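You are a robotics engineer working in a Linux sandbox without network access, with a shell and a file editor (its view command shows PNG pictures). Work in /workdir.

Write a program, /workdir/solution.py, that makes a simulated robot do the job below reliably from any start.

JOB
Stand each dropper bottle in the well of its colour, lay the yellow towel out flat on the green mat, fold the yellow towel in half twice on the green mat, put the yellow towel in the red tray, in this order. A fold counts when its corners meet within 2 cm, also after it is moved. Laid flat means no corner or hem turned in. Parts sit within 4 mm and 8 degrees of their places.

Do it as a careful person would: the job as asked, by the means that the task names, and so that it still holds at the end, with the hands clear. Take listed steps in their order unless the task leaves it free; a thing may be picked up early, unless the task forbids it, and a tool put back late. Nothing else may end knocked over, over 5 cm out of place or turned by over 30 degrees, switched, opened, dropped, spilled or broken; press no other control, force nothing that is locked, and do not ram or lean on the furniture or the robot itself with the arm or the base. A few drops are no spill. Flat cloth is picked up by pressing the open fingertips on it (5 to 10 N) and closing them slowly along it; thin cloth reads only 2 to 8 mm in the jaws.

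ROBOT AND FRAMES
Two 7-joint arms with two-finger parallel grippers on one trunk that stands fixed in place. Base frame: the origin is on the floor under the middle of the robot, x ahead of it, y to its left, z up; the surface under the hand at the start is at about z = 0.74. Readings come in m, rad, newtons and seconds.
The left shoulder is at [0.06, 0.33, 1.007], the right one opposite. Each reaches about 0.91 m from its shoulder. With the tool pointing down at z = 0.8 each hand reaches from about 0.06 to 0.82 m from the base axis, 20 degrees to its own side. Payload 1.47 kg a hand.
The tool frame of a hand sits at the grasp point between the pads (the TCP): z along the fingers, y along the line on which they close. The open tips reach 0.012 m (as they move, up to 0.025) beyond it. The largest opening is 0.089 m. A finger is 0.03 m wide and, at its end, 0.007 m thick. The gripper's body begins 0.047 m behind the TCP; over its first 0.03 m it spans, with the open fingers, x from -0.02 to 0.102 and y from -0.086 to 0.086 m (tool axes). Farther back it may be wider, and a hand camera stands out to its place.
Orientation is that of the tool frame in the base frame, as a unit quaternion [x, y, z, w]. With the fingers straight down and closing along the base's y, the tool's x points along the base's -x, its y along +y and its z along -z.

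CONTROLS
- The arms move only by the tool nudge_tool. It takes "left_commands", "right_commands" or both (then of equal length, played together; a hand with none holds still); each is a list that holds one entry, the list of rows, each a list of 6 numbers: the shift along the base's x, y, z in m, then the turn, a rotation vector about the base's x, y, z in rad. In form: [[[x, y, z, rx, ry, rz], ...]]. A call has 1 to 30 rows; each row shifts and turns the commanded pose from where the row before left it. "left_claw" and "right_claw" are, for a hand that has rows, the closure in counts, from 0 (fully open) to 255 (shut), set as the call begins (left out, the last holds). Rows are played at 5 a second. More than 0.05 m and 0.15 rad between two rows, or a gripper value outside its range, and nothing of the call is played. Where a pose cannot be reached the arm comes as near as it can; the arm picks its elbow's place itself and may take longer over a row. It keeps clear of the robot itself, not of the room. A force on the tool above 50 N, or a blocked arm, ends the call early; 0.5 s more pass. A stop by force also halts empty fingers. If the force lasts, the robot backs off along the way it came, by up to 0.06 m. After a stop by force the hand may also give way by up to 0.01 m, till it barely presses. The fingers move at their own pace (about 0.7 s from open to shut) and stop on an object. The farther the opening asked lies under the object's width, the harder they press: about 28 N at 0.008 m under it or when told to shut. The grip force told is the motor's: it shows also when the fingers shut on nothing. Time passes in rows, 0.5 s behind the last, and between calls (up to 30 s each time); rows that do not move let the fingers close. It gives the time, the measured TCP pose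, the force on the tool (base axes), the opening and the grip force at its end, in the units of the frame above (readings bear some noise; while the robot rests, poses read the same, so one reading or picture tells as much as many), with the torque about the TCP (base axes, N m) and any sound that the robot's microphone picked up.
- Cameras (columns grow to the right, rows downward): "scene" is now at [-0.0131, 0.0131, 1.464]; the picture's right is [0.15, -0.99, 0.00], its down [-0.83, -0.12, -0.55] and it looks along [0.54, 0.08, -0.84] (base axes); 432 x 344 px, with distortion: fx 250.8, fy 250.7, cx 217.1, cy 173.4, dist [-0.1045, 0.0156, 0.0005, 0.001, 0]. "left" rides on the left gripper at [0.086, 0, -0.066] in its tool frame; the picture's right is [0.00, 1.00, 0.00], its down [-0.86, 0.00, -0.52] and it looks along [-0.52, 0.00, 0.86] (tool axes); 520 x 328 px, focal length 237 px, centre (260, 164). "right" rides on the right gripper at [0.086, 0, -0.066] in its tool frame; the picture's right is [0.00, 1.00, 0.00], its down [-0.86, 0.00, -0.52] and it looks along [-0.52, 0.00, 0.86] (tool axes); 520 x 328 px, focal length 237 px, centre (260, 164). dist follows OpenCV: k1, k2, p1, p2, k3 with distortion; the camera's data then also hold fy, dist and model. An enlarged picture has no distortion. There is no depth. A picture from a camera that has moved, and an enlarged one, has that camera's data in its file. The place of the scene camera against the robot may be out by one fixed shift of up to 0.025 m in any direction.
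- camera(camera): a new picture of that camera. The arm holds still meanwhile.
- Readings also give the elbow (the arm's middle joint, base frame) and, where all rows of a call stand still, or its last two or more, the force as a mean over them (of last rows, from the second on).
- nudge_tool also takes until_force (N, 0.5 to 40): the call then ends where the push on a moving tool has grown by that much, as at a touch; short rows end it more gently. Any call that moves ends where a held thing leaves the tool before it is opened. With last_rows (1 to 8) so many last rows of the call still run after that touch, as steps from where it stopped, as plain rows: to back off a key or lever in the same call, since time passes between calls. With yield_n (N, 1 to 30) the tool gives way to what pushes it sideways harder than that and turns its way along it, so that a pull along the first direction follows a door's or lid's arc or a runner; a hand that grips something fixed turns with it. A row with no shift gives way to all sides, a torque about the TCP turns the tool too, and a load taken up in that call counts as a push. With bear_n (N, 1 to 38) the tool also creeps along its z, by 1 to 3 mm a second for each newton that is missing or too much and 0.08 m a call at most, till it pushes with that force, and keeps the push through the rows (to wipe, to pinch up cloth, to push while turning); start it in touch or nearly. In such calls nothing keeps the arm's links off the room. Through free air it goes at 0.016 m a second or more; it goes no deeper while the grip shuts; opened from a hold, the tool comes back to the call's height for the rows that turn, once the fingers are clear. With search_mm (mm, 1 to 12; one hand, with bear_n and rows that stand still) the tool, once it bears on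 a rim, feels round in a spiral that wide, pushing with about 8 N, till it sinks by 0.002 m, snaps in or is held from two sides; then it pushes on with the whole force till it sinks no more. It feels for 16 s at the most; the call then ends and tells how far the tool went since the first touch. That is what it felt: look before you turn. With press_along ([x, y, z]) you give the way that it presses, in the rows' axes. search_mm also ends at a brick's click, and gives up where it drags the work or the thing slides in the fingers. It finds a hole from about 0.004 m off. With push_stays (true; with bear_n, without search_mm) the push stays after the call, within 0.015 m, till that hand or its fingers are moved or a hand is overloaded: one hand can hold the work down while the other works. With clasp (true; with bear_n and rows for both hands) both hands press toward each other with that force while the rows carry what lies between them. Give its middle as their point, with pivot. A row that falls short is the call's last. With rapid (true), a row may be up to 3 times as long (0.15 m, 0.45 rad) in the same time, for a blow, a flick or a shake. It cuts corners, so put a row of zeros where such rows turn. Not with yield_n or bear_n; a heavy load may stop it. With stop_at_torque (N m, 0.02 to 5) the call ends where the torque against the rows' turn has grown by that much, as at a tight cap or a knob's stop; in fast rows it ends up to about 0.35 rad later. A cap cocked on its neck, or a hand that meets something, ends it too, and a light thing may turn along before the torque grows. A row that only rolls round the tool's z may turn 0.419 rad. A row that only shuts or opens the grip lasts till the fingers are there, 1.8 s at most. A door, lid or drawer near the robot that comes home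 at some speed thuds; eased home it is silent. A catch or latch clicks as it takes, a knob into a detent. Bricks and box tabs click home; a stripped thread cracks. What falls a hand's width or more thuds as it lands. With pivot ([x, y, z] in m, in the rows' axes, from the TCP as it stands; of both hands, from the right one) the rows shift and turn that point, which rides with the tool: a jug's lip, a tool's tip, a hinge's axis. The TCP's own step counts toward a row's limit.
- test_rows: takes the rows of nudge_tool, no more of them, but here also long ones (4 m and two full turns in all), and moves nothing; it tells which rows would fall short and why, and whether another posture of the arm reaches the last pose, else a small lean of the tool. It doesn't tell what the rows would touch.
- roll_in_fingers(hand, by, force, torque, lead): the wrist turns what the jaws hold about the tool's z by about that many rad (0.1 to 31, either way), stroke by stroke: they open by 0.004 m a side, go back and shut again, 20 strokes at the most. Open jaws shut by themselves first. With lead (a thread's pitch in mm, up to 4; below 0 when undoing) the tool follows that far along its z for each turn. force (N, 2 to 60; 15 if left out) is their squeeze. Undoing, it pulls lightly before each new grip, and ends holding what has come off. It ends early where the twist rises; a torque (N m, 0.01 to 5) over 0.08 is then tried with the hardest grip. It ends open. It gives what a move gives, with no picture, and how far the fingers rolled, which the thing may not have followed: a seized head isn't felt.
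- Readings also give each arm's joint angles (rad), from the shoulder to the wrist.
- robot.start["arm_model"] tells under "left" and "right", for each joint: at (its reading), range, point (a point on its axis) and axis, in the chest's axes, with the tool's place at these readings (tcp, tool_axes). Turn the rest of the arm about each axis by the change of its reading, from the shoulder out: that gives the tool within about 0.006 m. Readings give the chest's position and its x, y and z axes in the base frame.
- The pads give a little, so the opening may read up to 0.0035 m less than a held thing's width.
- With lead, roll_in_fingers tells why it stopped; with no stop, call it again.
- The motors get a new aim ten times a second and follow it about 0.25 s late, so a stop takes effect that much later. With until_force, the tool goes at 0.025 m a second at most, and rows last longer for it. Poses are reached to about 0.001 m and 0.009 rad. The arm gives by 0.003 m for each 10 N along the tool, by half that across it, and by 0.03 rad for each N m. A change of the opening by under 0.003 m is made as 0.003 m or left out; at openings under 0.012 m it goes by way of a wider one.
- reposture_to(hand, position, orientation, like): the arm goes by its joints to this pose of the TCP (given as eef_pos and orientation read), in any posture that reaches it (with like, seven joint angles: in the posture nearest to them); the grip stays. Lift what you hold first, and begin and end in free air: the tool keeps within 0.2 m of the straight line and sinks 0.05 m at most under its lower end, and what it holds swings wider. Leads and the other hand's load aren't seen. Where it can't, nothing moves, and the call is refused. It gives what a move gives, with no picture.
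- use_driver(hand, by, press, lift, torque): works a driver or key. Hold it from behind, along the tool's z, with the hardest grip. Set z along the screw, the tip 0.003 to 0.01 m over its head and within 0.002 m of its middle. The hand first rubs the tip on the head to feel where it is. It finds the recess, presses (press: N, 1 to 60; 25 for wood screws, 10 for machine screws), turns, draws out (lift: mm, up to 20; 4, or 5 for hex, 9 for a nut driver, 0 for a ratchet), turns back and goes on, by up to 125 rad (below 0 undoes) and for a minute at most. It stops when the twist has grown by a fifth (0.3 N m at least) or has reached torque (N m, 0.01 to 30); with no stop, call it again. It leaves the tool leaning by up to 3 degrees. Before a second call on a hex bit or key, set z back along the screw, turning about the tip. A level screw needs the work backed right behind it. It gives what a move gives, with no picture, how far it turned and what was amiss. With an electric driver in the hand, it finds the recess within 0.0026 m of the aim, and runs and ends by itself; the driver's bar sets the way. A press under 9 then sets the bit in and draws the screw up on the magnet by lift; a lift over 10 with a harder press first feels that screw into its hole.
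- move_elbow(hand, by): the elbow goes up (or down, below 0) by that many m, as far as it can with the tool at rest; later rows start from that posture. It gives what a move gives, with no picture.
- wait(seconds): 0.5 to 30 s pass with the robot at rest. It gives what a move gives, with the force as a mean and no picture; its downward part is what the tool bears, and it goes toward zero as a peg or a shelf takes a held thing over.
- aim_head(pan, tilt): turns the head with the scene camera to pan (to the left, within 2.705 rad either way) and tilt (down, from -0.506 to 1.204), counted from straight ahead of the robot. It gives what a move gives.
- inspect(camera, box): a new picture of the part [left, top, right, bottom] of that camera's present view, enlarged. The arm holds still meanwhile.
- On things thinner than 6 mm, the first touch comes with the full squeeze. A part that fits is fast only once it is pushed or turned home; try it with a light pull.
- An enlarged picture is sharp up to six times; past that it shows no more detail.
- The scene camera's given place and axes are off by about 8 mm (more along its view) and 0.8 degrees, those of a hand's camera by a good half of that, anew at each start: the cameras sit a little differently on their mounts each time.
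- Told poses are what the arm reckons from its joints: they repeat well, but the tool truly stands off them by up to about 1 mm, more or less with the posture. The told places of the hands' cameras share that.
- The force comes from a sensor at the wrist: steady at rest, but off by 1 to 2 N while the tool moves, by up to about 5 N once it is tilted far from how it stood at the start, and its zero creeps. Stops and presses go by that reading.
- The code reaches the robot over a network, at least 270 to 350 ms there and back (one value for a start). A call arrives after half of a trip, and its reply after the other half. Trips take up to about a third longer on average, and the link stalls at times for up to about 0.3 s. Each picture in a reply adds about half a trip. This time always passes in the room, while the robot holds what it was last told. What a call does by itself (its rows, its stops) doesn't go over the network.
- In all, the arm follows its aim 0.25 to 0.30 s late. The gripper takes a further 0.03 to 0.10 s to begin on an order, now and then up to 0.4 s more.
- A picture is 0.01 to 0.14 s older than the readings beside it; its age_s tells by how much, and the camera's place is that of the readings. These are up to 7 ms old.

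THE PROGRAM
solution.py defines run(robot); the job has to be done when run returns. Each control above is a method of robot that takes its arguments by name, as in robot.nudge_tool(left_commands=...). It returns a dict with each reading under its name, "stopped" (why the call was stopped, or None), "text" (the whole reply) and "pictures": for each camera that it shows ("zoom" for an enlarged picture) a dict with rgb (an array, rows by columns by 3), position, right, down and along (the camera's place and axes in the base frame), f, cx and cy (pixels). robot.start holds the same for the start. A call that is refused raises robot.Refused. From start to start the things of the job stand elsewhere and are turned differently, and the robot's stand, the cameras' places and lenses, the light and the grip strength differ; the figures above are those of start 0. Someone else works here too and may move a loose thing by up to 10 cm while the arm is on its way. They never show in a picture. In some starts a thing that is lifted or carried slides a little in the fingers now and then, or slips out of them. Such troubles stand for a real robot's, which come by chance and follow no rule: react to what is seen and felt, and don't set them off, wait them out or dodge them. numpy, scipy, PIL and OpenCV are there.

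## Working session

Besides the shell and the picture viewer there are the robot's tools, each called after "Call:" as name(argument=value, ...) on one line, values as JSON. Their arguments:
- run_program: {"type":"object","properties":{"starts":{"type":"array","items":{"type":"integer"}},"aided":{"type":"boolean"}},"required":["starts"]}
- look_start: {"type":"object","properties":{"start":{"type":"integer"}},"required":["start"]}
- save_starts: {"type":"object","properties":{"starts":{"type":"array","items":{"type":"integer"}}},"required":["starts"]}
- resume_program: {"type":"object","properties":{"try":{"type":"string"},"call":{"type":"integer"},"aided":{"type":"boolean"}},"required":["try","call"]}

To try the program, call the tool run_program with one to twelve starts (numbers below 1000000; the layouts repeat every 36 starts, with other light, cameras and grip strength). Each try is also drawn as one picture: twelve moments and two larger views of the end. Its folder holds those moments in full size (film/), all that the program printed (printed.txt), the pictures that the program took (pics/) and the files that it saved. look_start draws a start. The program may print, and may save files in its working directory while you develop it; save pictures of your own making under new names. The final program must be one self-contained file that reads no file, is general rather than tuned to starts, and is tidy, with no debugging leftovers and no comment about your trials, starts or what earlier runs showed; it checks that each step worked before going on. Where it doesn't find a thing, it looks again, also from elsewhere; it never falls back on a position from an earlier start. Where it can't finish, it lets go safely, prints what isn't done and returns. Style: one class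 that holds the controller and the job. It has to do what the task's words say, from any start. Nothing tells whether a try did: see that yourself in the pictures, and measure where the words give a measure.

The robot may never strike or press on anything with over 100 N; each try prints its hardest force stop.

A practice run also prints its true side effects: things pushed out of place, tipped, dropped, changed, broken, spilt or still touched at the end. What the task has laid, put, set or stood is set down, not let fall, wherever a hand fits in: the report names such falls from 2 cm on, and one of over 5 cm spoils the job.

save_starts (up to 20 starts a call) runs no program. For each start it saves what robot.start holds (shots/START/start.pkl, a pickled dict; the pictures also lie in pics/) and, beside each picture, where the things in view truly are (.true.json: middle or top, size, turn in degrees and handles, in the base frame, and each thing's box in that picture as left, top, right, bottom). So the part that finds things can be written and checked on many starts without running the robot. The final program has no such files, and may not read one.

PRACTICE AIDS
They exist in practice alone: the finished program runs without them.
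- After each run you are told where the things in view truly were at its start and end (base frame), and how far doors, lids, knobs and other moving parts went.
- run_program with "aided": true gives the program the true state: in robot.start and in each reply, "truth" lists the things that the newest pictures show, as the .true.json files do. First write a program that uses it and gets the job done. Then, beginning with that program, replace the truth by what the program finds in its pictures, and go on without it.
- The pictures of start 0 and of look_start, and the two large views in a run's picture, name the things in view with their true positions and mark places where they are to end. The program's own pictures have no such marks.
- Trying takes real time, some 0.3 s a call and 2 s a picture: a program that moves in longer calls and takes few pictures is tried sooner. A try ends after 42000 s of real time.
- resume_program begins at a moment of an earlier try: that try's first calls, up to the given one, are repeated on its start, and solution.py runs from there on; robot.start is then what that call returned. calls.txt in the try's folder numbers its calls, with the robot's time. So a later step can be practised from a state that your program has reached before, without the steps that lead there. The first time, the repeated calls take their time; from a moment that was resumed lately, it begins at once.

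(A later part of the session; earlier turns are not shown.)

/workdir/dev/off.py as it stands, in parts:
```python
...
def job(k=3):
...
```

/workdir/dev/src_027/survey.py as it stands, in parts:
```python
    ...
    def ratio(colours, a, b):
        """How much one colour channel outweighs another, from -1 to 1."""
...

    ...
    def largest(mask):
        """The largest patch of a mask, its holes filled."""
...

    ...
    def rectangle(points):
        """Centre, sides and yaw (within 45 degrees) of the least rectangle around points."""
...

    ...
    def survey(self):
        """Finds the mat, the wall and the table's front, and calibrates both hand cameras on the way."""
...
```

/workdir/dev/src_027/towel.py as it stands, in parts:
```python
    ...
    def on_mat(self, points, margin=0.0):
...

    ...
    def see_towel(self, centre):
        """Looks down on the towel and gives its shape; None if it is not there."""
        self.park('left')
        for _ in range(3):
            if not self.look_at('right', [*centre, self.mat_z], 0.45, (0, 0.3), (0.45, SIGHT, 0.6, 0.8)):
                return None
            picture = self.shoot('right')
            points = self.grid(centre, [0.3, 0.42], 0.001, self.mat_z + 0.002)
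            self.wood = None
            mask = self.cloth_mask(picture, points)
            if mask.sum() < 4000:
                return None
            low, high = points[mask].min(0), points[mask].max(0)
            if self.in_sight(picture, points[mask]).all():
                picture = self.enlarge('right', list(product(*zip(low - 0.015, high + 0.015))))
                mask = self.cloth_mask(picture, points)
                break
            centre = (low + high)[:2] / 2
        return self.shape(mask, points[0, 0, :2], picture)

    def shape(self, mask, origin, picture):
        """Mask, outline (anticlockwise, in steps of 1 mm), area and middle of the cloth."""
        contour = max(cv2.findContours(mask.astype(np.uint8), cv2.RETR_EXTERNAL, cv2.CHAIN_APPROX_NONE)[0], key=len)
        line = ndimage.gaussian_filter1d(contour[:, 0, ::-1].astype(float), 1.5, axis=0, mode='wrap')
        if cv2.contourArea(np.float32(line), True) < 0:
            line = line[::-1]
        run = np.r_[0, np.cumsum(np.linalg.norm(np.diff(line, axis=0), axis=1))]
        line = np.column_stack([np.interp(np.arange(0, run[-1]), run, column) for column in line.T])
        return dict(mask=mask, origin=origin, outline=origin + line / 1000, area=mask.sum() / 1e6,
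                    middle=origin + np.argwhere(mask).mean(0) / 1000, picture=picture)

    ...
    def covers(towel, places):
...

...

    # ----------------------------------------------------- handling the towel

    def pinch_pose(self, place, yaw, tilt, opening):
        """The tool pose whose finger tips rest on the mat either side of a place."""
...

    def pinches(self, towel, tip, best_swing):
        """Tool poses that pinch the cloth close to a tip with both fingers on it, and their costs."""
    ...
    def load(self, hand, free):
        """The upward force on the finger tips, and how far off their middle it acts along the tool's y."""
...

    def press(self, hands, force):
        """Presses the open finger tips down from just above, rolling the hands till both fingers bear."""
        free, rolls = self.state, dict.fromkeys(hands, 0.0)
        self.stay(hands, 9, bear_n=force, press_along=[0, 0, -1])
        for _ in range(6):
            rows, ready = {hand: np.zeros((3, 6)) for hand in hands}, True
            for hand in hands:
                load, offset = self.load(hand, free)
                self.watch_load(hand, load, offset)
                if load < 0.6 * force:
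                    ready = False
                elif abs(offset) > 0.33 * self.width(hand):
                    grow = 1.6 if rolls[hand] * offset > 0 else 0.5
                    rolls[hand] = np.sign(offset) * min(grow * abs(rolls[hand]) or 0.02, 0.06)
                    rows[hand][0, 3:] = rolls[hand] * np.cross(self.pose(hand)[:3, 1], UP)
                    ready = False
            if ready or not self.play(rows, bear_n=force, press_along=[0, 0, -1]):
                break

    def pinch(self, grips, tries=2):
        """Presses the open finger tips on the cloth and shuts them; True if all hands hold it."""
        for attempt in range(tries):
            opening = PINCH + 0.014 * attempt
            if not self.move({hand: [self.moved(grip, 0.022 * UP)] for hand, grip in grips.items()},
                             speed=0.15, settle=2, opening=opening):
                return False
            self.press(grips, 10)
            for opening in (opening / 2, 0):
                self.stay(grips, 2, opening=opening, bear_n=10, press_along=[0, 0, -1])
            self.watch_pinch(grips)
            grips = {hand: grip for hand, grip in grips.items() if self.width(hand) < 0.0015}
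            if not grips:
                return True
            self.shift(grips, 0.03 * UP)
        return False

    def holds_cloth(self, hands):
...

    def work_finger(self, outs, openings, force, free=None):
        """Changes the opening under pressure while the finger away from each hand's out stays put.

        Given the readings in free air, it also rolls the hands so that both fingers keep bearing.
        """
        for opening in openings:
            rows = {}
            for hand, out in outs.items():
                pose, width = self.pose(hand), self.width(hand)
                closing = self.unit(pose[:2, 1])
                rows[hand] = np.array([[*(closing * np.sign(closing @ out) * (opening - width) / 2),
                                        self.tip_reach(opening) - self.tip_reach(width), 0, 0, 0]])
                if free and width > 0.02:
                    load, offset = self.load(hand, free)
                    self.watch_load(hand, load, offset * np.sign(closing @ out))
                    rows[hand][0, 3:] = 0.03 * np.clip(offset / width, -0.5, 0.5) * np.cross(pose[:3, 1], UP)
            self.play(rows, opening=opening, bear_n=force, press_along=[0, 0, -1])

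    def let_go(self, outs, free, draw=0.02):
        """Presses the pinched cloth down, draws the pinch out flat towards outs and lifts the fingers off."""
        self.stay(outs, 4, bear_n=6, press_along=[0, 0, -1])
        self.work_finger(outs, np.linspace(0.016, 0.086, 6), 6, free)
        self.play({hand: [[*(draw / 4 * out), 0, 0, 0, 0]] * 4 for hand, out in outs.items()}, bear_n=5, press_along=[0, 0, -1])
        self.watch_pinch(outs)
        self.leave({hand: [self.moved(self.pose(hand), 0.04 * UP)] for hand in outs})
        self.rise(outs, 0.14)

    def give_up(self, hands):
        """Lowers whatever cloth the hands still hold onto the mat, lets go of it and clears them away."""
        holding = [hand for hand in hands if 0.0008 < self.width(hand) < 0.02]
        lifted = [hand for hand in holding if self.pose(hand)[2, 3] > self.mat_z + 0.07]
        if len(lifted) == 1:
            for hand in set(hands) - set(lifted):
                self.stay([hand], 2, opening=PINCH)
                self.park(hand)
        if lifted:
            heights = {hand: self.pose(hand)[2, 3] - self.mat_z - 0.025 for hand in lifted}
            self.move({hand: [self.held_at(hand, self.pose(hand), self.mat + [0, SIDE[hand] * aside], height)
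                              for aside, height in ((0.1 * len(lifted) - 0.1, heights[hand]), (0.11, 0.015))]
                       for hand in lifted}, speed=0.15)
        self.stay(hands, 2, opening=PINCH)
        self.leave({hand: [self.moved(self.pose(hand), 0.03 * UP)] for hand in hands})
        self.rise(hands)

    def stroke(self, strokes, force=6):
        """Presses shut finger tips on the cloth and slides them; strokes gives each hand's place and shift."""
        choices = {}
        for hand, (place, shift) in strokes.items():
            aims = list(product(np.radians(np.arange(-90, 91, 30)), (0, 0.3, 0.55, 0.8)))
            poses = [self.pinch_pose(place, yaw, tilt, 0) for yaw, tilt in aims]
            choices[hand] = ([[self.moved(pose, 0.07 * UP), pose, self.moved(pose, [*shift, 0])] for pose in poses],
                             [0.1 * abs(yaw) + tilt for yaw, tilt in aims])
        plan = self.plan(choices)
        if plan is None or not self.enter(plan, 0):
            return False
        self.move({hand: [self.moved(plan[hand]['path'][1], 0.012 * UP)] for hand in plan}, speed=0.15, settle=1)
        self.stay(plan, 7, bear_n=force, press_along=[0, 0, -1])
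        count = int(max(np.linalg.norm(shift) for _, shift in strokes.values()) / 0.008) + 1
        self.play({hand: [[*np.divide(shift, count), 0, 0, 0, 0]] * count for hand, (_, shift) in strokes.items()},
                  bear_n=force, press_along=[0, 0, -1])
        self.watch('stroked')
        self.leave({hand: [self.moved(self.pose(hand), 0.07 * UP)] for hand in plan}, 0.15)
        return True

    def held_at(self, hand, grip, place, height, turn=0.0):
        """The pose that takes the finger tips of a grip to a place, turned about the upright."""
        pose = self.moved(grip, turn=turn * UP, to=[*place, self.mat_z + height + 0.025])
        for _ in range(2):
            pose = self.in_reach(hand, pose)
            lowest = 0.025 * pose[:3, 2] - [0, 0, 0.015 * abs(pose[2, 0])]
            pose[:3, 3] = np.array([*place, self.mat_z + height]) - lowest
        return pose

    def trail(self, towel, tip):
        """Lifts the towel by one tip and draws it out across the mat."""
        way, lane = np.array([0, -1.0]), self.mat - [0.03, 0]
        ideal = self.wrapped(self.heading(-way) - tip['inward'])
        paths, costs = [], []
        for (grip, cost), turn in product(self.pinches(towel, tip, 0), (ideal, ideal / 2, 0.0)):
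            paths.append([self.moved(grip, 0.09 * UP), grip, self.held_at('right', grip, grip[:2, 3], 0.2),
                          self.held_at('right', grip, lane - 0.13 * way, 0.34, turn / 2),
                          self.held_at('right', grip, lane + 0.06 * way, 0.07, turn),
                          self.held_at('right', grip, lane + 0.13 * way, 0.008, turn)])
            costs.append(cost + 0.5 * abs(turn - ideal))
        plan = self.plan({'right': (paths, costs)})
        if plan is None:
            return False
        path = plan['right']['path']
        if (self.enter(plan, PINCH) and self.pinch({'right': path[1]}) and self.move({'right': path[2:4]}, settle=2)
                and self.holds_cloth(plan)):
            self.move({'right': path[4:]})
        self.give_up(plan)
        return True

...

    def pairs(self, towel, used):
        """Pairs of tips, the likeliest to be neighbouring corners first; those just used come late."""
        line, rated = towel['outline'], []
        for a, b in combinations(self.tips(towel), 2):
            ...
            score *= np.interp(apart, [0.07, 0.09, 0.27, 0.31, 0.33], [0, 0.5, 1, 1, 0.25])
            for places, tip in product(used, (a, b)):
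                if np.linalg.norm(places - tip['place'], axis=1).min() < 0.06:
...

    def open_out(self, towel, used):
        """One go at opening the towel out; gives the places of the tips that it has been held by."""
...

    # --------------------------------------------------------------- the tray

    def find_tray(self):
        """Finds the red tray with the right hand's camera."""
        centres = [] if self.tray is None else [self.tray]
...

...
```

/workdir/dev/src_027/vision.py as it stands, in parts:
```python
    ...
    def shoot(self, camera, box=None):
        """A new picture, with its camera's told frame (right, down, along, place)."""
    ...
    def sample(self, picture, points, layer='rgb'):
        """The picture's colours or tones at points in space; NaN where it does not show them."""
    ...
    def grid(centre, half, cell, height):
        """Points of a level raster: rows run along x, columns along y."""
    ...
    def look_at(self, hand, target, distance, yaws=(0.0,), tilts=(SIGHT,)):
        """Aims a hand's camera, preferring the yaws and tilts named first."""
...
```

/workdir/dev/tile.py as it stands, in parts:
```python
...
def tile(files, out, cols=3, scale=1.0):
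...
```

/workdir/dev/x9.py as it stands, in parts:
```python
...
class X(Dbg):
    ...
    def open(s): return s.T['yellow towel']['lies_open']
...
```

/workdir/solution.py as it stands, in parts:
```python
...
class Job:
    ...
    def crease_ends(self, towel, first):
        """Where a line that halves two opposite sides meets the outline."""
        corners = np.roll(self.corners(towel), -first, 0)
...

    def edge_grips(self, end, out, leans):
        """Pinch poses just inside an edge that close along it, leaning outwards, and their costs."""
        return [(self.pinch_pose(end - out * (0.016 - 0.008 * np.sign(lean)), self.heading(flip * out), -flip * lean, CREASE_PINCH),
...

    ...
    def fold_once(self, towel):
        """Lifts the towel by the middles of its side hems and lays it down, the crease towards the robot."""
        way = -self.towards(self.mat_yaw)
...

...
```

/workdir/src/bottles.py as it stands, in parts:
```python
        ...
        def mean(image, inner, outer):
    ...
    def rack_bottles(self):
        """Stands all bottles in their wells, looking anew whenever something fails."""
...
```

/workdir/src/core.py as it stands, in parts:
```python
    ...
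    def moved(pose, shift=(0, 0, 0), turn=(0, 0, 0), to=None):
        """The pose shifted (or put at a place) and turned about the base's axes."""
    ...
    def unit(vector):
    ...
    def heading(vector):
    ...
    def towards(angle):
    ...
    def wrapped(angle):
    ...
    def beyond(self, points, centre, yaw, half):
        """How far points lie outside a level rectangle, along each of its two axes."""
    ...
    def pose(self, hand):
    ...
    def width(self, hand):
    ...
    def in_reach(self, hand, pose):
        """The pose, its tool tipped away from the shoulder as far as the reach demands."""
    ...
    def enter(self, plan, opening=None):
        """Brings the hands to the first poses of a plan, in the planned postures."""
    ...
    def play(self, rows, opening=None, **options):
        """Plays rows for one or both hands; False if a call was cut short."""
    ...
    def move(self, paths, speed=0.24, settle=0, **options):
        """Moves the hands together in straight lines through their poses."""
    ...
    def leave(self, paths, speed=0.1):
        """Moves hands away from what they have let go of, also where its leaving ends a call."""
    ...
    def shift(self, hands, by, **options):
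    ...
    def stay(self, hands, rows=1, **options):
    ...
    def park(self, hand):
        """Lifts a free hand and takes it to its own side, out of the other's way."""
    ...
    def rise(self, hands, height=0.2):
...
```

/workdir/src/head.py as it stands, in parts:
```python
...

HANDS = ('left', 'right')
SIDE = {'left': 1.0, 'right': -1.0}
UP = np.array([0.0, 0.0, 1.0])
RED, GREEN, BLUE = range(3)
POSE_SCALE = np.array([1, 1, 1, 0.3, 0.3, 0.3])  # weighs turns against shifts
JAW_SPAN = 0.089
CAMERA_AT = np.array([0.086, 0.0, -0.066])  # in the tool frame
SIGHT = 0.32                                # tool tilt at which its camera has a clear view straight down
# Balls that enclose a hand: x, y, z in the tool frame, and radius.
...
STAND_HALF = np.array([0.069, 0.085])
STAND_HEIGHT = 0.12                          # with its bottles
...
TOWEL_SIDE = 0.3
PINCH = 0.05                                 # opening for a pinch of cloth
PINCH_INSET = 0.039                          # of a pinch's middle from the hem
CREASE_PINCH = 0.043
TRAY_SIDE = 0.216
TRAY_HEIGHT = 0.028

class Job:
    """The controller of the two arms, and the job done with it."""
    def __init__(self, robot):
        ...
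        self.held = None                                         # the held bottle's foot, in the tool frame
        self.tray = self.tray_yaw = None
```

```bash
cd /workdir; python3 - <<'E'
p='/workdir/src/towel.py'; s=open(p).read()
def rep(a,b):
    global s
    assert s.count(a)==1,(s.count(a),a); s=s.replace(a,b)
def between(a,b,new):
    global s
    i=s.index(a); k=s.index(b,i) if b else len(s); s=s[:i]+new+s[k:]
rep('''        return self.shape(mask, points[0, 0, :2], picture)

''','''        return self.shape(mask, points[0, 0, :2], picture)

    def find_towel(self, centre):
        """Looks for the towel where it should be, then all over the table."""
        for place in (centre, *(self.mat + np.array([(0, 0), (-0.05, -0.35), (0.25, -0.25), (0.25, 0), (-0.05, 0.2)]))):
            towel = self.see_towel(place)
            if towel:
                return towel
            self.park('right')
        return None

''')
rep('''    # ----------------------------------------------------- handling the towel
''','''    def corner_indices(self, towel):
        """Where a squarish outline has its corners: near left, far left, far right, near right."""
        yaw = self.rectangle(towel['outline'])[2]
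        return (towel['outline'] @ self.towards(yaw + np.radians([135, 45, -45, -135]))).argmax(0)

    def corners(self, towel):
        return towel['outline'][self.corner_indices(towel)]

    def measure(self, towel):
        """The sides (left one first), how far the outline strays from them, and the bluntest corner."""
        line, indices = towel['outline'], self.corner_indices(towel)
        corners = line[indices]
        stray = max(abs(cv2.pointPolygonTest(np.float32(corners), point, True)) for point in line[::4].tolist())
        ahead, behind = (self.unit(line[(indices + by) % len(line)] - corners) for by in (15, -15))
        return np.linalg.norm(np.roll(corners, -1, 0) - corners, axis=1), stray, np.arccos((ahead * behind).sum(1).min())

    def is_open(self, towel):
        """Whether the towel shows its full square, with no corner or hem turned in."""
        sides, stray, bluntest = self.measure(towel)
        return towel['area'] > 0.96 * TOWEL_SIDE ** 2 and sides.min() > 0.95 * TOWEL_SIDE and stray < 0.009 and bluntest < 2.08

    # ----------------------------------------------------- handling the towel
''')
rep('''    def pinch(self, grips, tries=2):
        """Presses the open finger tips on the cloth and shuts them; True if all hands hold it."""
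        for attempt in range(tries):
            opening = PINCH + 0.014 * attempt
''','''    def pinch(self, grips, width=PINCH):
        """Presses the open finger tips on the cloth and shuts them; True if all hands hold it."""
        for opening in (width, width + 0.014):
''')
rep('''            for opening in (opening / 2, 0):
                self.stay(grips, 2, opening=opening, bear_n=10, press_along=[0, 0, -1])
            self.watch_pinch(grips)
''','''            for share in (0.5, 0):
                self.bear(grips, 2, 10, opening=share * opening)
''')
rep('''    def press(self, hands, force):''','''    def bear(self, hands, rows, force, shifts=None, **options):
        """Pushes the hands down with a force for so many rows, which share their shifts."""
        steps = {hand: np.tile(np.r_[shifts[hand] if shifts else (0, 0), 0, 0, 0, 0] / rows, (rows, 1)) for hand in hands}
        return self.play(steps, bear_n=force, press_along=DOWN, **options)

    def press(self, hands, force):''')
rep("        self.stay(hands, 9, bear_n=force, press_along=[0, 0, -1])\n","        self.bear(hands, 9, force)\n")
rep("                self.watch_load(hand, load, offset)\n","")
rep("                    self.watch_load(hand, load, offset * np.sign(closing @ out))\n","")
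between('    def let_go','    def give_up','''    def let_go(self, outs, free):
        """Presses the pinched cloth down, draws the pinch out flat towards outs and lifts the fingers off."""
        self.bear(outs, 4, 6)
        self.work_finger(outs, np.linspace(0.016, 0.086, 6), 6, free)
        self.bear(outs, 4, 5, {hand: 0.02 * out for hand, out in outs.items()})
        self.leave({hand: [self.moved(self.pose(hand), 0.04 * UP)] for hand in outs})
        self.rise(outs, 0.14)

''')
between('    def stroke(self','    def held_at','''    def slide(self, corners, shifts):
        """Draws the towel along with shut finger tips on its two leading corners, which unrolls its rear hem."""
        inwards = self.unit(corners.mean(0) - corners)
        leading = sorted(np.argsort(inwards @ shifts.mean(0))[:2], key=lambda k: -corners[k, 1])
        aims = list(product(np.radians(np.arange(-90, 91, 30)), (0, 0.3, 0.55, 0.8)))
        for pair in (leading, leading[::-1]):
            choices, strokes = {}, {}
            for hand, k in zip(HANDS, pair):
                strokes[hand] = shifts[k] + 0.003 * self.unit(corners[k] - corners[pair].mean(0))
                poses = [self.pinch_pose(corners[k] + 0.04 * inwards[k], yaw, tilt, 0) for yaw, tilt in aims]
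                choices[hand] = ([[self.moved(pose, [*(share * strokes[hand]), height])
                                   for share, height in ((0, 0.07), (0, 0.012), (1, 0), (1, 0.07))] for pose in poses],
                                 [0.1 * abs(yaw) + tilt for yaw, tilt in aims])
            plan = self.plan(choices)
            if plan and self.enter(plan, 0):
                self.move({hand: plan[hand]['path'][1:2] for hand in HANDS}, speed=0.15, settle=1)
                self.bear(HANDS, 7, 6)
                self.bear(HANDS, int(np.linalg.norm(shifts[pair], axis=1).max() / 0.008) + 1, 6, strokes)
                self.leave({hand: [self.moved(self.pose(hand), 0.07 * UP)] for hand in HANDS}, 0.15)
                return True
        return False

''')
between('    def trail(self','    def pairs(self','''    def trail(self, grips, ideal):
        """Lifts the towel with one of the grips and draws it out across the mat, turned as near ideally as can be."""
        way, lane = np.array([0, -1.0]), self.mat - [0.03, 0]
        paths, costs = [], []
        for (grip, cost), turn in product(grips, {ideal, ideal / 2, 0.0}):
            paths.append([self.moved(grip, 0.09 * UP), grip, self.held_at('right', grip, grip[:2, 3], 0.2),
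                          self.held_at('right', grip, lane - 0.13 * way, 0.34, turn / 2),
                          self.held_at('right', grip, lane + 0.06 * way, 0.07, turn),
                          self.held_at('right', grip, lane + 0.13 * way, 0.008, turn)])
            costs.append(cost + 0.5 * abs(turn - ideal))
        plan = self.plan({'right': (paths, costs)})
        if plan is None:
            return False
        path = plan['right']['path']
        if (self.enter(plan, PINCH) and self.pinch({'right': path[1]}) and self.move({'right': path[2:4]}, settle=2)
                and self.holds_cloth(plan)):
            self.move({'right': path[4:]})
        self.give_up(plan)
        return True

    def spread_plan(self, towel, pair):
        """Plans to lift two tips (left hand's first), stretch them and draw the towel down along x.

        The towel trails towards way, which is 1 for away from the robot, and is laid short of the mat's
        middle. The hands land going backwards, so that the hem below them points outwards.
        """
        span = pair[0]['place'] - pair[1]['place']
        way = np.sign((towel['middle'] - pair[0]['place']) @ [span[1], -span[0]])
        narrow, wide = np.clip(np.linalg.norm(span) / 2 - 0.015, 0.075, 0.17), TOWEL_SIDE / 2 - 0.013
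        shoulder = self.model['right']['point'][0]
        farthest = shoulder[0] + np.sqrt(UPRIGHT_REACH ** 2 - (self.mat[1] - wide - shoulder[1]) ** 2) - 0.087
        centre = max(self.mat[0] - 0.05, 0.39) if way > 0 else np.clip(self.mat[0] + 0.05, 0.5, farthest)
        start = min(0.23, 0.86 - centre) if way > 0 else 0.23
        choices = {}
        for hand, tip in zip(HANDS, pair):
            side = SIDE[hand]
            turn = self.wrapped(self.heading([way, -side]) - tip['inward'])
            grips, costs = zip(*self.pinches(towel, tip, way * side))
            choices[hand] = ([[self.moved(grip, 0.07 * UP), grip, self.held_at(hand, grip, grip[:2, 3], 0.1)] + [
                self.held_at(hand, grip, [centre + along * way, self.mat[1] + side * aside], height, turn)
                for along, aside, height in ((0.08, narrow, 0.29), (start, wide, 0.28), (start - 0.05, wide, 0.23),
                                             (0.03, wide, 0.09), (-0.066, wide, 0.027), (-0.03, wide, 0.014),
                                             (-0.026, wide, 0.004), (-0.087, wide, 0.004), (-0.087, wide, 0.11))]
                              for grip in grips], costs)
        return self.plan(choices), way

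    def spread(self, plan, way):
        """Carries out a spread_plan; False if the cloth got away."""
        paths = {hand: plan[hand]['path'] for hand in HANDS}
        if (self.enter(plan, PINCH) and self.pinch({hand: paths[hand][1] for hand in HANDS})
                and self.move({hand: paths[hand][2:3] for hand in HANDS}, speed=0.15) and self.holds_cloth(HANDS)
                and self.move({hand: paths[hand][3:4] for hand in HANDS}, speed=0.2, settle=2)):
            self.move({hand: [self.moved(self.pose(hand), [0, self.mat[1] + limit - self.pose(hand)[1, 3], 0])]
                       for hand, limit in zip(HANDS, (0.18, -0.18))}, speed=0.025, until_force=2.5)
            tips = {hand: (self.pose(hand) @ [0, 0, 0.02, 1])[1] for hand in HANDS}
            apart, wide = min(tips['left'] - tips['right'] - 0.005, TOWEL_SIDE), TOWEL_SIDE / 2 - 0.013
            paths = {hand: [self.moved(pose, [0, SIDE[hand] * (apart / 2 - wide), 0]) for pose in paths[hand]] for hand in HANDS}
            if (self.holds_cloth(HANDS) and self.move({hand: paths[hand][4:6] for hand in HANDS}, speed=0.2)
                    and self.move({hand: paths[hand][6:8] for hand in HANDS}, speed=0.15)):
                free = self.state
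                self.move({hand: paths[hand][8:10] for hand in HANDS}, speed=0.05)
                self.let_go(dict.fromkeys(HANDS, np.array([-way, 0])), free)
                return True
        self.give_up(HANDS)
        return False

''')
rep("def pairs(self, towel, used):","def pairs(self, towel):"); rep("in product(used, (a, b)):","in product(self.used, (a, b)):")
between('    def open_out','    # --------------------------------------------------------------- the tray','''    def fetch(self, towel):
        """Takes the towel to the mat by a place well away from its outline and from the tray's rim."""
        places = towel['origin'] + np.argwhere(towel['mask']) / 1000
        room = ndimage.distance_transform_edt(towel['mask'])[towel['mask']] / 1000
        if self.tray is not None:
            room = np.minimum(room, np.abs(self.beyond(places, *self.boxes['tray'][:3]).max(-1)) - 0.025)
            self.mind_tray(0.0)
        self.trail([(self.pinch_pose(places[room.argmax()], yaw, tilt, PINCH), tilt)
                    for yaw, tilt in product((0, -0.5, 0.5), (0, 0.3, 0.55, 0.8))], 0.0)
        self.mind_tray()

    def open_out(self, towel):
        """Spreads the towel by two of its tips, or else draws it out by one."""
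        for _, a, b in self.pairs(towel)[:5]:
            plans = [(plan, way) for plan, way in (self.spread_plan(towel, pair) for pair in ((a, b), (b, a))) if plan]
            if plans:
                plan, way = min(plans, key=lambda entry: sum(option['cost'] for option in entry[0].values()))
                if self.spread(plan, way):
                    self.trailing = way
                    self.used = [np.array([self.pose(hand)[:2, 3] + [-0.05 * way, 0.013 * SIDE[hand]] for hand in HANDS])]
                else:
                    self.used.append(np.array([a['place'], b['place']]))
                return
        self.used = []
        if not any(self.trail(self.pinches(towel, tip, 0), self.wrapped(np.pi / 2 - tip['inward']))
                   for tip in sorted(self.tips(towel), key=lambda tip: -tip['rating'])):
            self.fetch(towel)

    def flatten(self, towel):
        """One go at getting the towel flat and onto the middle of the mat."""
        corners = self.corners(towel)
        trailing, self.trailing = self.trailing, 0
        if self.is_open(towel):
            homes = self.mat + TOWEL_SIDE * 0.7 * self.towards(self.mat_yaw + np.radians([135, 45, -45, -135])).T
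            shifts = homes - corners
        else:
            room = corners[:, 0].min() + 0.013 - self.front_x
            shifts = np.tile([max(0.06 * trailing, -room), 0], (4, 1)) * bool(trailing and towel['area'] > 0.068)
        if shifts.any() and self.slide(corners, shifts):
            self.used = [places + shifts.mean(0) for places in self.used]
        else:
            self.open_out(towel)
        return self.mat - [0.02, 0.01]

    def lies_flat(self, towel):
        return self.is_open(towel) and self.on_mat(towel['outline'], 0.004).all()

''')
i=s.index('    # --------------------------------------------------------------- the tray'); s=s[:i].rstrip()+'\n'
s=s.replace('press_along=[0, 0, -1]','press_along=DOWN')
open(p,'w').write(s)
p='/workdir/src/head.py'; s=open(p).read()
rep("RED, GREEN, BLUE","DOWN = [0.0, 0.0, -1.0]\nRED, GREEN, BLUE")
rep("JAW_SPAN = 0.089\n","JAW_SPAN = 0.089\nUPRIGHT_REACH = 0.715                        # from the shoulder, of a tool that points straight down at the table\n")
rep("        self.tray = self.tray_yaw = None\n","""        self.tray = self.tray_yaw = None
        self.used = []                                           # places at which the towel has just been held
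        self.trailing = 0                                        # the way along x in which it has just been laid
        self.spine = None                                        # the side on which its last crease lies
""")
open(p,'w').write(s)
E
cat > src/fold.py <<'E'

    # ---------------------------------------------------------------- folding

    def crease_ends(self, towel, first):
        """Where a line that halves two opposite sides meets the outline."""
        corners = np.roll(self.corners(towel), -first, 0)
        a, b = (corners[0] + corners[1]) / 2, (corners[2] + corners[3]) / 2
        line = a + np.linspace(-0.2, 1.2, 400)[:, None] * (b - a)
        return line[self.covers(towel, line) > 0.5][[0, -1]]

    def edge_grips(self, end, out, leans):
        """Pinch poses just inside an edge that close along it, leaning outwards, and their costs."""
        return [(self.pinch_pose(end - out * (0.016 - 0.008 * np.sign(lean)), self.heading(flip * out), -flip * lean, CREASE_PINCH),
                 0.5 * rank) for flip, (rank, lean) in product((1, -1), enumerate(leans))]

    def lay_path(self, hand, grip, crease, centre, way, low):
        """Lifts a hand's end of a crease, draws the hanging halves along way onto centre, and leaves."""
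        held = grip[:2, 3] + 0.025 * grip[:2, 2]
        across = np.array([-way[1], way[0]])
        across *= np.sign(across @ (crease[0] - crease[1]))
        turn = self.wrapped(self.heading(across) - self.heading(crease[0] - crease[1]))
        place = centre + across * ((held - crease.mean(0)) @ self.unit(crease[0] - crease[1]))
        path = [self.held_at(hand, grip, held, low + 0.142)] + [
            self.held_at(hand, grip, place + along * way, low + height, turn)
            for along, height in ((-0.2, 0.125), (-0.07, 0.088), (0.025, 0.03), (0.058, 0.0))]
        return path + [self.in_reach(hand, self.moved(path[-1], [*(along * way + SIDE[hand] * apart * across), height]))
                       for along, apart, height in ((0.035, 0, 0.03), (0.04, 0.04, 0.1))]

    def lay_fold(self, plan):
        """Runs the lay_paths that end a plan; the opened fingers stroke the crease over as they leave."""
        paths = {hand: plan[hand]['path'][-7:] for hand in HANDS}
        if not (self.move({hand: paths[hand][:2] for hand in HANDS}, speed=0.15, settle=2) and self.holds_cloth(HANDS)
                and self.move({hand: paths[hand][2:5] for hand in HANDS}, speed=0.12)):
            return False
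        self.stay(HANDS, 2, opening=0.03)
        self.leave({hand: paths[hand][5:] for hand in HANDS})
        return True

    def fold_once(self, towel):
        """Lifts the towel by the middles of its side hems and lays it down, the crease towards the robot."""
        way = -self.towards(self.mat_yaw)
        crease = self.crease_ends(towel, 0)
        centre = self.mat + way * np.clip(self.mat[0] - 0.57, -0.08, 0.05)
        choices = {}
        for hand, end in zip(HANDS, crease):
            grips, costs = zip(*self.edge_grips(end, self.unit(end - crease.mean(0)), (0, 0.2, -0.2, 0.35)))
            choices[hand] = ([[self.moved(grip, 0.08 * UP), grip, *self.lay_path(hand, grip, crease, centre, way, 0.008)]
                              for grip in grips], costs)
        plan = self.plan(choices)
        if plan and not (self.enter(plan, CREASE_PINCH) and self.pinch({hand: plan[hand]['path'][1] for hand in HANDS}, CREASE_PINCH)
                         and self.lay_fold(plan)):
            self.give_up(HANDS)
        return centre

    def is_halved(self, towel):
        """Whether the towel lies as a neat half on the mat; layers that miss each other would widen it."""
        sides, stray, _ = self.measure(towel)
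        return (np.abs(sides - [0.148, 0.297, 0.148, 0.297]).max() < 0.012 and stray < 0.012
                and self.on_mat(towel['outline'], -0.01).all())

    def take_ridge(self, path):
        """Shuts the left hand on both layers of the ridge, reaching deeper if it gets only one."""
        for depth in (0.0, 0.012):
            self.move({'left': [self.moved(path[-1], -depth * UP)]}, speed=0.12)
            self.stay(['left'], 3, opening=0)
            if self.width('left') > TWO_LAYERS:
                return self.shift(['left'], depth * UP, speed=0.05)
            self.stay(['left'], 2, opening=0.07)
        return False

    def fold_again(self, towel):
        """The right hand raises a ridge from the spine, the left takes it at the open edge, and both lay it down."""
        way = self.towards(self.mat_yaw - np.pi / 2)
        crease = self.crease_ends(towel, 1)
        out = self.unit(crease[1] - crease[0])
        draw = np.array([*(0.05 * out), 0.0])
        centre = np.clip([0.55, 0.03], self.mat - [0.085, 0.075], self.mat + [0.08, -0.02])
        choices = {}
        for hand, end, leans in zip(HANDS, crease, ((0, 0.15, -0.15), (0.45, 0.55, 0.35, 0.65))):
            grips, costs = zip(*self.edge_grips(end, -SIDE[hand] * out, leans))
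            if hand == 'right':
                shifts = [draw + 0.08 * UP, 0 * UP, 0.025 * UP + draw / 4, *[draw + 0.052 * UP] * 3]
            else:
                shifts = [*[0.1 * UP] * 4, draw + 0.1 * UP, draw + 0.033 * UP]
            paths = [[self.moved(grip, shift) for shift in shifts] for grip in grips]
            choices[hand] = ([path + self.lay_path(hand, path[-1], crease + draw[:2], centre, way, shifts[-1][2] - 0.015)
                              for path in paths], costs)
        plan = self.plan(choices)
        if plan:
            left, right = (plan[hand]['path'] for hand in HANDS)
            if not (self.enter(plan, CREASE_PINCH) and self.pinch({'right': right[1]}, CREASE_PINCH)
                    and self.move({'right': right[2:4]}, speed=0.08) and self.move({'left': left[4:5]}, speed=0.12, opening=0.07)
                    and self.take_ridge(left[:6]) and self.lay_fold(plan)):
                self.give_up(HANDS)
        self.spine = way
        return centre

    def is_quartered(self, towel):
        sides, stray, _ = self.measure(towel)
        return np.abs(sides - 0.15).max() < 0.018 and stray < 0.014

    # --------------------------------------------------------------- the tray

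    def find_tray(self):
        """Finds the red tray with the right hand's camera."""
        centres = [] if self.tray is None else [self.tray]
        for centre in centres + list(self.mat + np.array([(0.2, -0.3), (-0.05, -0.4), (0.3, -0.05)])):
            if not self.look_at('right', [*centre, self.table_z], 0.4, (0, -0.4, 0.4), (SIGHT, 0.55, 0.8, 1.0)):
                continue
            picture, points = self.shoot('right'), self.grid(centre, 0.35, 0.002, self.table_z + TRAY_HEIGHT)
            colours = self.sample(picture, points)
            red = (self.ratio(colours, RED, GREEN) > 0.27) & (np.abs(self.ratio(colours, GREEN, BLUE)) < 0.25)
            red = self.largest(ndimage.binary_opening(red, iterations=1))
            if red.any():
                middle, sides, yaw = self.rectangle(points[red])
                if np.abs(sides - TRAY_SIDE).max() < 0.035:
                    self.tray, self.tray_yaw = middle, yaw
                    self.mind_tray()
                    return True
        return False

    def mind_tray(self, margin=0.02):
        """Has plans keep so far above the tray; with no margin the fingers may reach into it."""
        if self.tray is not None:
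            self.boxes['tray'] = (self.tray, self.tray_yaw, TRAY_SIDE / 2, TRAY_HEIGHT + margin)

    def stow_plan(self, spine, out):
        """Plans to pinch the spine, one finger on the mat beyond it, and to draw the towel in over the tray's rim."""
        paths, costs = [], []
        for flip, lean, quarter, skew in product((1, -1), (0, 0.3, 0.55, 0.75), range(4), (0, 0.25, -0.25)):
            way = self.towards(self.tray_yaw + quarter * np.pi / 2 + skew)
            turn = self.wrapped(self.heading(way) - self.heading(out))
            if abs(turn) < 1.7:
                along = flip * np.array([-out[1], out[0]])
                grip = self.pinch_pose(spine - 0.008 * out, self.heading(along), lean * np.sign(along[0]), CREASE_PINCH)
                grip = self.moved(grip, turn=0.14 * flip * np.r_[along, 0])
                held = grip[:2, 3] + 0.025 * grip[:2, 2]
                aside = (held - spine) @ along * flip * np.array([-way[1], way[0]])
                lift = grip[2, 3] - self.mat_z
                paths.append([self.moved(grip, 0.08 * UP), grip, self.moved(grip, [*(0.01 * out), 0.045])] + [
                    self.moved(grip, turn=turn * UP, to=[*(self.tray + aside + run * way + (grip[:2, 3] - held) @ self.spin(turn)),
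                                                        self.mat_z + lift + height])
                    for run, height in ((-0.15, 0.055), (-0.05, 0.06), (0.03, 0.05), (0.062, 0.014), (0.062, 0.09))])
                costs.append(3 * lean + 6 * abs(skew) + 0.7 * abs(turn))
        self.mind_tray(0.0)
        plan = self.plan({'right': (paths, costs)})
        self.mind_tray()
        return plan

    @staticmethod
    def spin(angle):
        """The matrix that turns level row vectors by an angle."""
        return np.array([[np.cos(angle), np.sin(angle)], [-np.sin(angle), np.cos(angle)]])

    def stow(self, towel):
        """Takes the folded towel into the tray by its spine."""
        ends = np.r_[self.crease_ends(towel, 0), self.crease_ends(towel, 1)]
        k = np.argmax(ends @ self.spine)
        out = self.unit(ends[k] - ends[k ^ 1])
        plan = self.find_tray() and self.stow_plan(ends[k], out)
        if not plan or not self.enter(plan, CREASE_PINCH):
            return towel['middle']
        path = plan['right']['path']
        self.move({'right': [self.moved(path[1], 0.025 * UP)]}, speed=0.15)
        self.bear(plan, 12, 10)
        self.work_finger({'right': out}, (0.035, 0.027, 0.019, 0.012), 10)
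        self.bear(plan, 2, 10, opening=0)
        carried = (self.holds_cloth(plan) and self.move({'right': path[2:3]}, speed=0.1) and self.holds_cloth(plan)
                   and self.move({'right': path[3:6]}, speed=0.12))
        if carried:
            self.move({'right': path[6:7]}, speed=0.05, until_force=4)
        self.spine = out @ self.spin(self.step(path[1], self.pose('right'))[5])
        self.stay(plan, 3, opening=0.035)
        self.leave({'right': [self.moved(self.pose('right'), 0.08 * UP)]})
        return self.tray if carried else towel['middle']

    def is_stowed(self, towel):
        return (self.is_quartered(towel) and self.tray is not None
                and (self.beyond(towel['outline'], *self.boxes['tray'][:3]) < 0.004).all())
E
cat > src/tail.py <<'E'

    # ---------------------------------------------------------------- the job

    def treat_towel(self):
        """Checks the towel after each go at a step, and starts over where one has spoilt it."""
        steps = ((self.flatten, self.lies_flat), (self.fold_once, self.is_halved),
                 (self.fold_again, self.is_quartered), (self.stow, self.is_stowed))
        self.boxes['stand'] = (self.stand, self.stand_yaw, STAND_HALF, STAND_HEIGHT)
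        self.clutter = 0.03
        self.park('left')
        self.find_tray()
        towel, step, goes = self.find_towel(self.mat + [-0.08, -0.27]), 0, 0
        for _ in range(45):
            if towel is None or step == len(steps):
                return
            act, check = steps[step]
            self.park('right')
            towel, goes = self.find_towel(act(towel)), goes + 1
            if towel and check(towel):
                step, goes = step + 1, 0
            elif towel and step and (goes > 2 or not steps[step - 1][1](towel)):
                step, goes, self.used = 0, 0, []
            self.done = 1 + step

    def work(self):
        """Does the job's steps in their order, and reports those that are not done."""
        try:
            if (self.survey() or self.survey()) and self.rack_bottles():
                self.done = 1
                self.treat_towel()
        except self.robot.Refused as refusal:
            print('The robot refused a call:', refusal)
        self.give_up(HANDS)
        for hand in HANDS:
            self.park(hand)
        for step in STEPS[self.done:]:
            print('Not done:', step)


def run(robot):
    Job(robot).work()
E
python3 - <<'E'
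p='/workdir/src/head.py'; s=open(p).read()
s=s.replace("HANDS = (","""STEPS = ('standing the bottles in their wells', 'laying the towel flat', 'the first fold', 'the second fold',
         'putting the towel in the tray')
HANDS = (""").replace("CREASE_PINCH = 0.043\n","CREASE_PINCH = 0.043\nTWO_LAYERS = 0.0034                          # the jaws read more than this on a ridge of doubled cloth\n")
s=s.replace("        self.spine = None ","        self.done = 0                                            # steps of the job\n        self.spine = None ")
open(p,'w').write(s)
E
cat > dev/tm.py <<'E'
from off import *
j=job(3); j.mat_size=np.array([.36,.36]); j.mat_yaw=0
for run in sorted(glob.glob('/workdir/runs/0[12]*')):
    run=os.path.basename(run)
    if run<'013': continue
    for d in load(run,'towel'):
        t=d['towel']; T=d['truth'].get('yellow towel')
        if T is None: continue
        sides,stray,bl=j.measure(t); C=np.array(T['own_corners']); D=np.linalg.norm(C[:,None]-C,axis=2); j.mat=d['mat']
        rect=stray<0.016
        if T['lies_open']>0.93 or (rect and t['area']<0.05): print(run,d['n'],'open',T['lies_open'],f"area {t['area']:.4f}",np.round(sides*1000).astype(int),f'stray {stray*1000:.1f} blunt {bl:.2f}','|',np.round(np.sort(D[np.triu_indices(4,1)])*1000).astype(int),'OPEN' if j.is_open(t) else '','HALF' if j.is_halved(t) else '','QUART' if j.is_quartered(t) else '')
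E
cd dev; python3 tm.py
```

```text
013_start6 5 open 0.98 area 0.0873 [290 295 286 292] stray 5.8 blunt 1.99 | [285 290 292 295 408 415] OPEN  
013_start6 23 open 0.49 area 0.0446 [144 298 145 298] stray 6.6 blunt 1.72 | [  3  10 294 295 297 298]  HALF 
015_start6 6 open 0.49 area 0.0448 [145 299 145 298] stray 7.2 blunt 1.81 | [  3  10 294 295 297 298]  HALF 
016_start6 5 open 0.98 area 0.0873 [290 295 286 292] stray 5.6 blunt 1.99 | [285 290 292 295 408 415] OPEN  
016_start6 21 open 0.51 area 0.0451 [145 298 147 296] stray 6.2 blunt 1.90 | [  4  10 295 295 298 298]  HALF 
016_start6 42 open 0.29 area 0.0247 [167 148 146 147] stray 15.0 blunt 1.96 | [ 6 14 43 49 52 58]   
017_start6 5 open 0.98 area 0.0873 [290 295 286 291] stray 5.8 blunt 1.99 | [285 290 292 295 408 415] OPEN  
017_start6 21 open 0.51 area 0.0457 [140 297 142 295] stray 14.7 blunt 2.11 | [ 19  41 279 296 297 313]   
017_start6 44 open 0.27 area 0.0241 [146 144 151 143] stray 13.4 blunt 2.15 | [13 29 39 73 78 91]   QUART
020_start6 5 open 0.51 area 0.0451 [145 299 146 296] stray 6.4 blunt 1.94 | [  4  10 295 295 298 298]  HALF 
021_start6 5 open 0.51 area 0.0451 [145 299 146 295] stray 6.5 blunt 1.92 | [  4  10 295 295 298 298]  HALF 
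021_start6 33 open 0.25 area 0.0227 [141 142 149 152] stray 4.3 blunt 1.97 | [ 5 12 15 17 19 29]   QUART
022_start6 5 open 0.51 area 0.0451 [145 299 146 295] stray 6.5 blunt 1.92 | [  4  10 295 295 298 298]  HALF 
023_start6 5 open 0.51 area 0.0451 [145 299 146 295] stray 6.5 blunt 1.92 | [  4  10 295 295 298 298]  HALF 
023_start6 31 open 0.27 area 0.0236 [139 154 151 152] stray 5.3 blunt 2.02 | [ 5  6  8 12 13 19]   QUART
024_start6 5 open 0.27 area 0.0236 [138 155 151 150] stray 5.5 blunt 2.02 | [ 5  6  8 12 13 19]   QUART
025_start6 5 open 0.27 area 0.0236 [138 155 150 151] stray 5.7 blunt 2.03 | [ 5  6  8 12 13 19]   QUART
026_start10 150 open 0.97 area 0.0840 [281 284 296 273] stray 28.7 blunt 2.28 | [269 284 286 288 381 415]   
026_start2 148 open 0.98 area 0.0866 [297 289 285 291] stray 7.5 blunt 2.05 | [283 288 290 297 400 418]   
027_start0 34 open 0.18 area 0.0146 [167  49 189 107] stray 15.0 blunt 2.70 | [ 65  74  93 105 114 150]   
027_start0 171 open 0.98 area 0.0859 [294 295 277 288] stray 5.8 blunt 1.87 | [279 289 295 296 409 410]   
027_start0 207 open 0.94 area 0.0829 [248 293 291 294] stray 10.4 blunt 1.99 | [247 294 295 295 389 411]   
027_start0 219 open 0.99 area 0.0879 [290 291 292 295] stray 5.3 blunt 1.88 | [289 292 294 296 413 416] OPEN  
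027_start0 264 open 0.99 area 0.0874 [290 294 289 292] stray 4.9 blunt 1.89 | [290 291 292 295 411 415] OPEN  
027_start17 164 open 0.99 area 0.0864 [292 289 295 293] stray 7.3 blunt 1.88 | [289 293 295 295 411 418] OPEN  
027_start17 210 open 1.0 area 0.0886 [295 296 294 291] stray 3.0 blunt 1.81 | [293 295 296 296 417 418] OPEN  
027_start17 256 open 0.99 area 0.0875 [293 293 294 291] stray 4.9 blunt 1.85 | [292 294 295 295 411 421] OPEN  
027_start24 126 open 0.97 area 0.0856 [286 293 291 290] stray 6.1 blunt 1.81 | [287 292 292 295 408 416]   
027_start24 173 open 1.0 area 0.0878 [290 296 293 292] stray 3.1 blunt 1.87 | [293 293 295 299 417 417] OPEN  
027_start24 222 open 1.0 area 0.0885 [293 294 294 296] stray 2.8 blunt 1.79 | [296 296 296 297 419 419] OPEN  
027_start9 129 open 0.94 area 0.0828 [267 289 287 291] stray 9.3 blunt 1.99 | [265 290 291 294 395 410]   
027_start9 164 open 0.96 area 0.0842 [287 279 292 291] stray 16.0 blunt 1.98 | [280 288 293 294 408 409]   
027_start9 176 open 0.99 area 0.0879 [293 290 291 294] stray 5.5 blunt 1.89 | [291 292 293 295 412 416] OPEN  
027_start9 207 open 0.94 area 0.0823 [253 294 292 291] stray 6.3 blunt 1.89 | [253 293 294 296 391 411]   
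027_start9 221 open 1.0 area 0.0878 [287 291 291 292] stray 5.7 blunt 1.97 | [289 294 295 295 413 415] OPEN  
027_start9 259 open 0.97 area 0.0857 [290 279 295 294] stray 20.5 blunt 1.96 | [278 291 296 297 409 413]   
027_start9 271 open 1.0 area 0.0885 [291 291 293 294] stray 4.1 blunt 1.94 | [291 293 294 296 414 417] OPEN  
```

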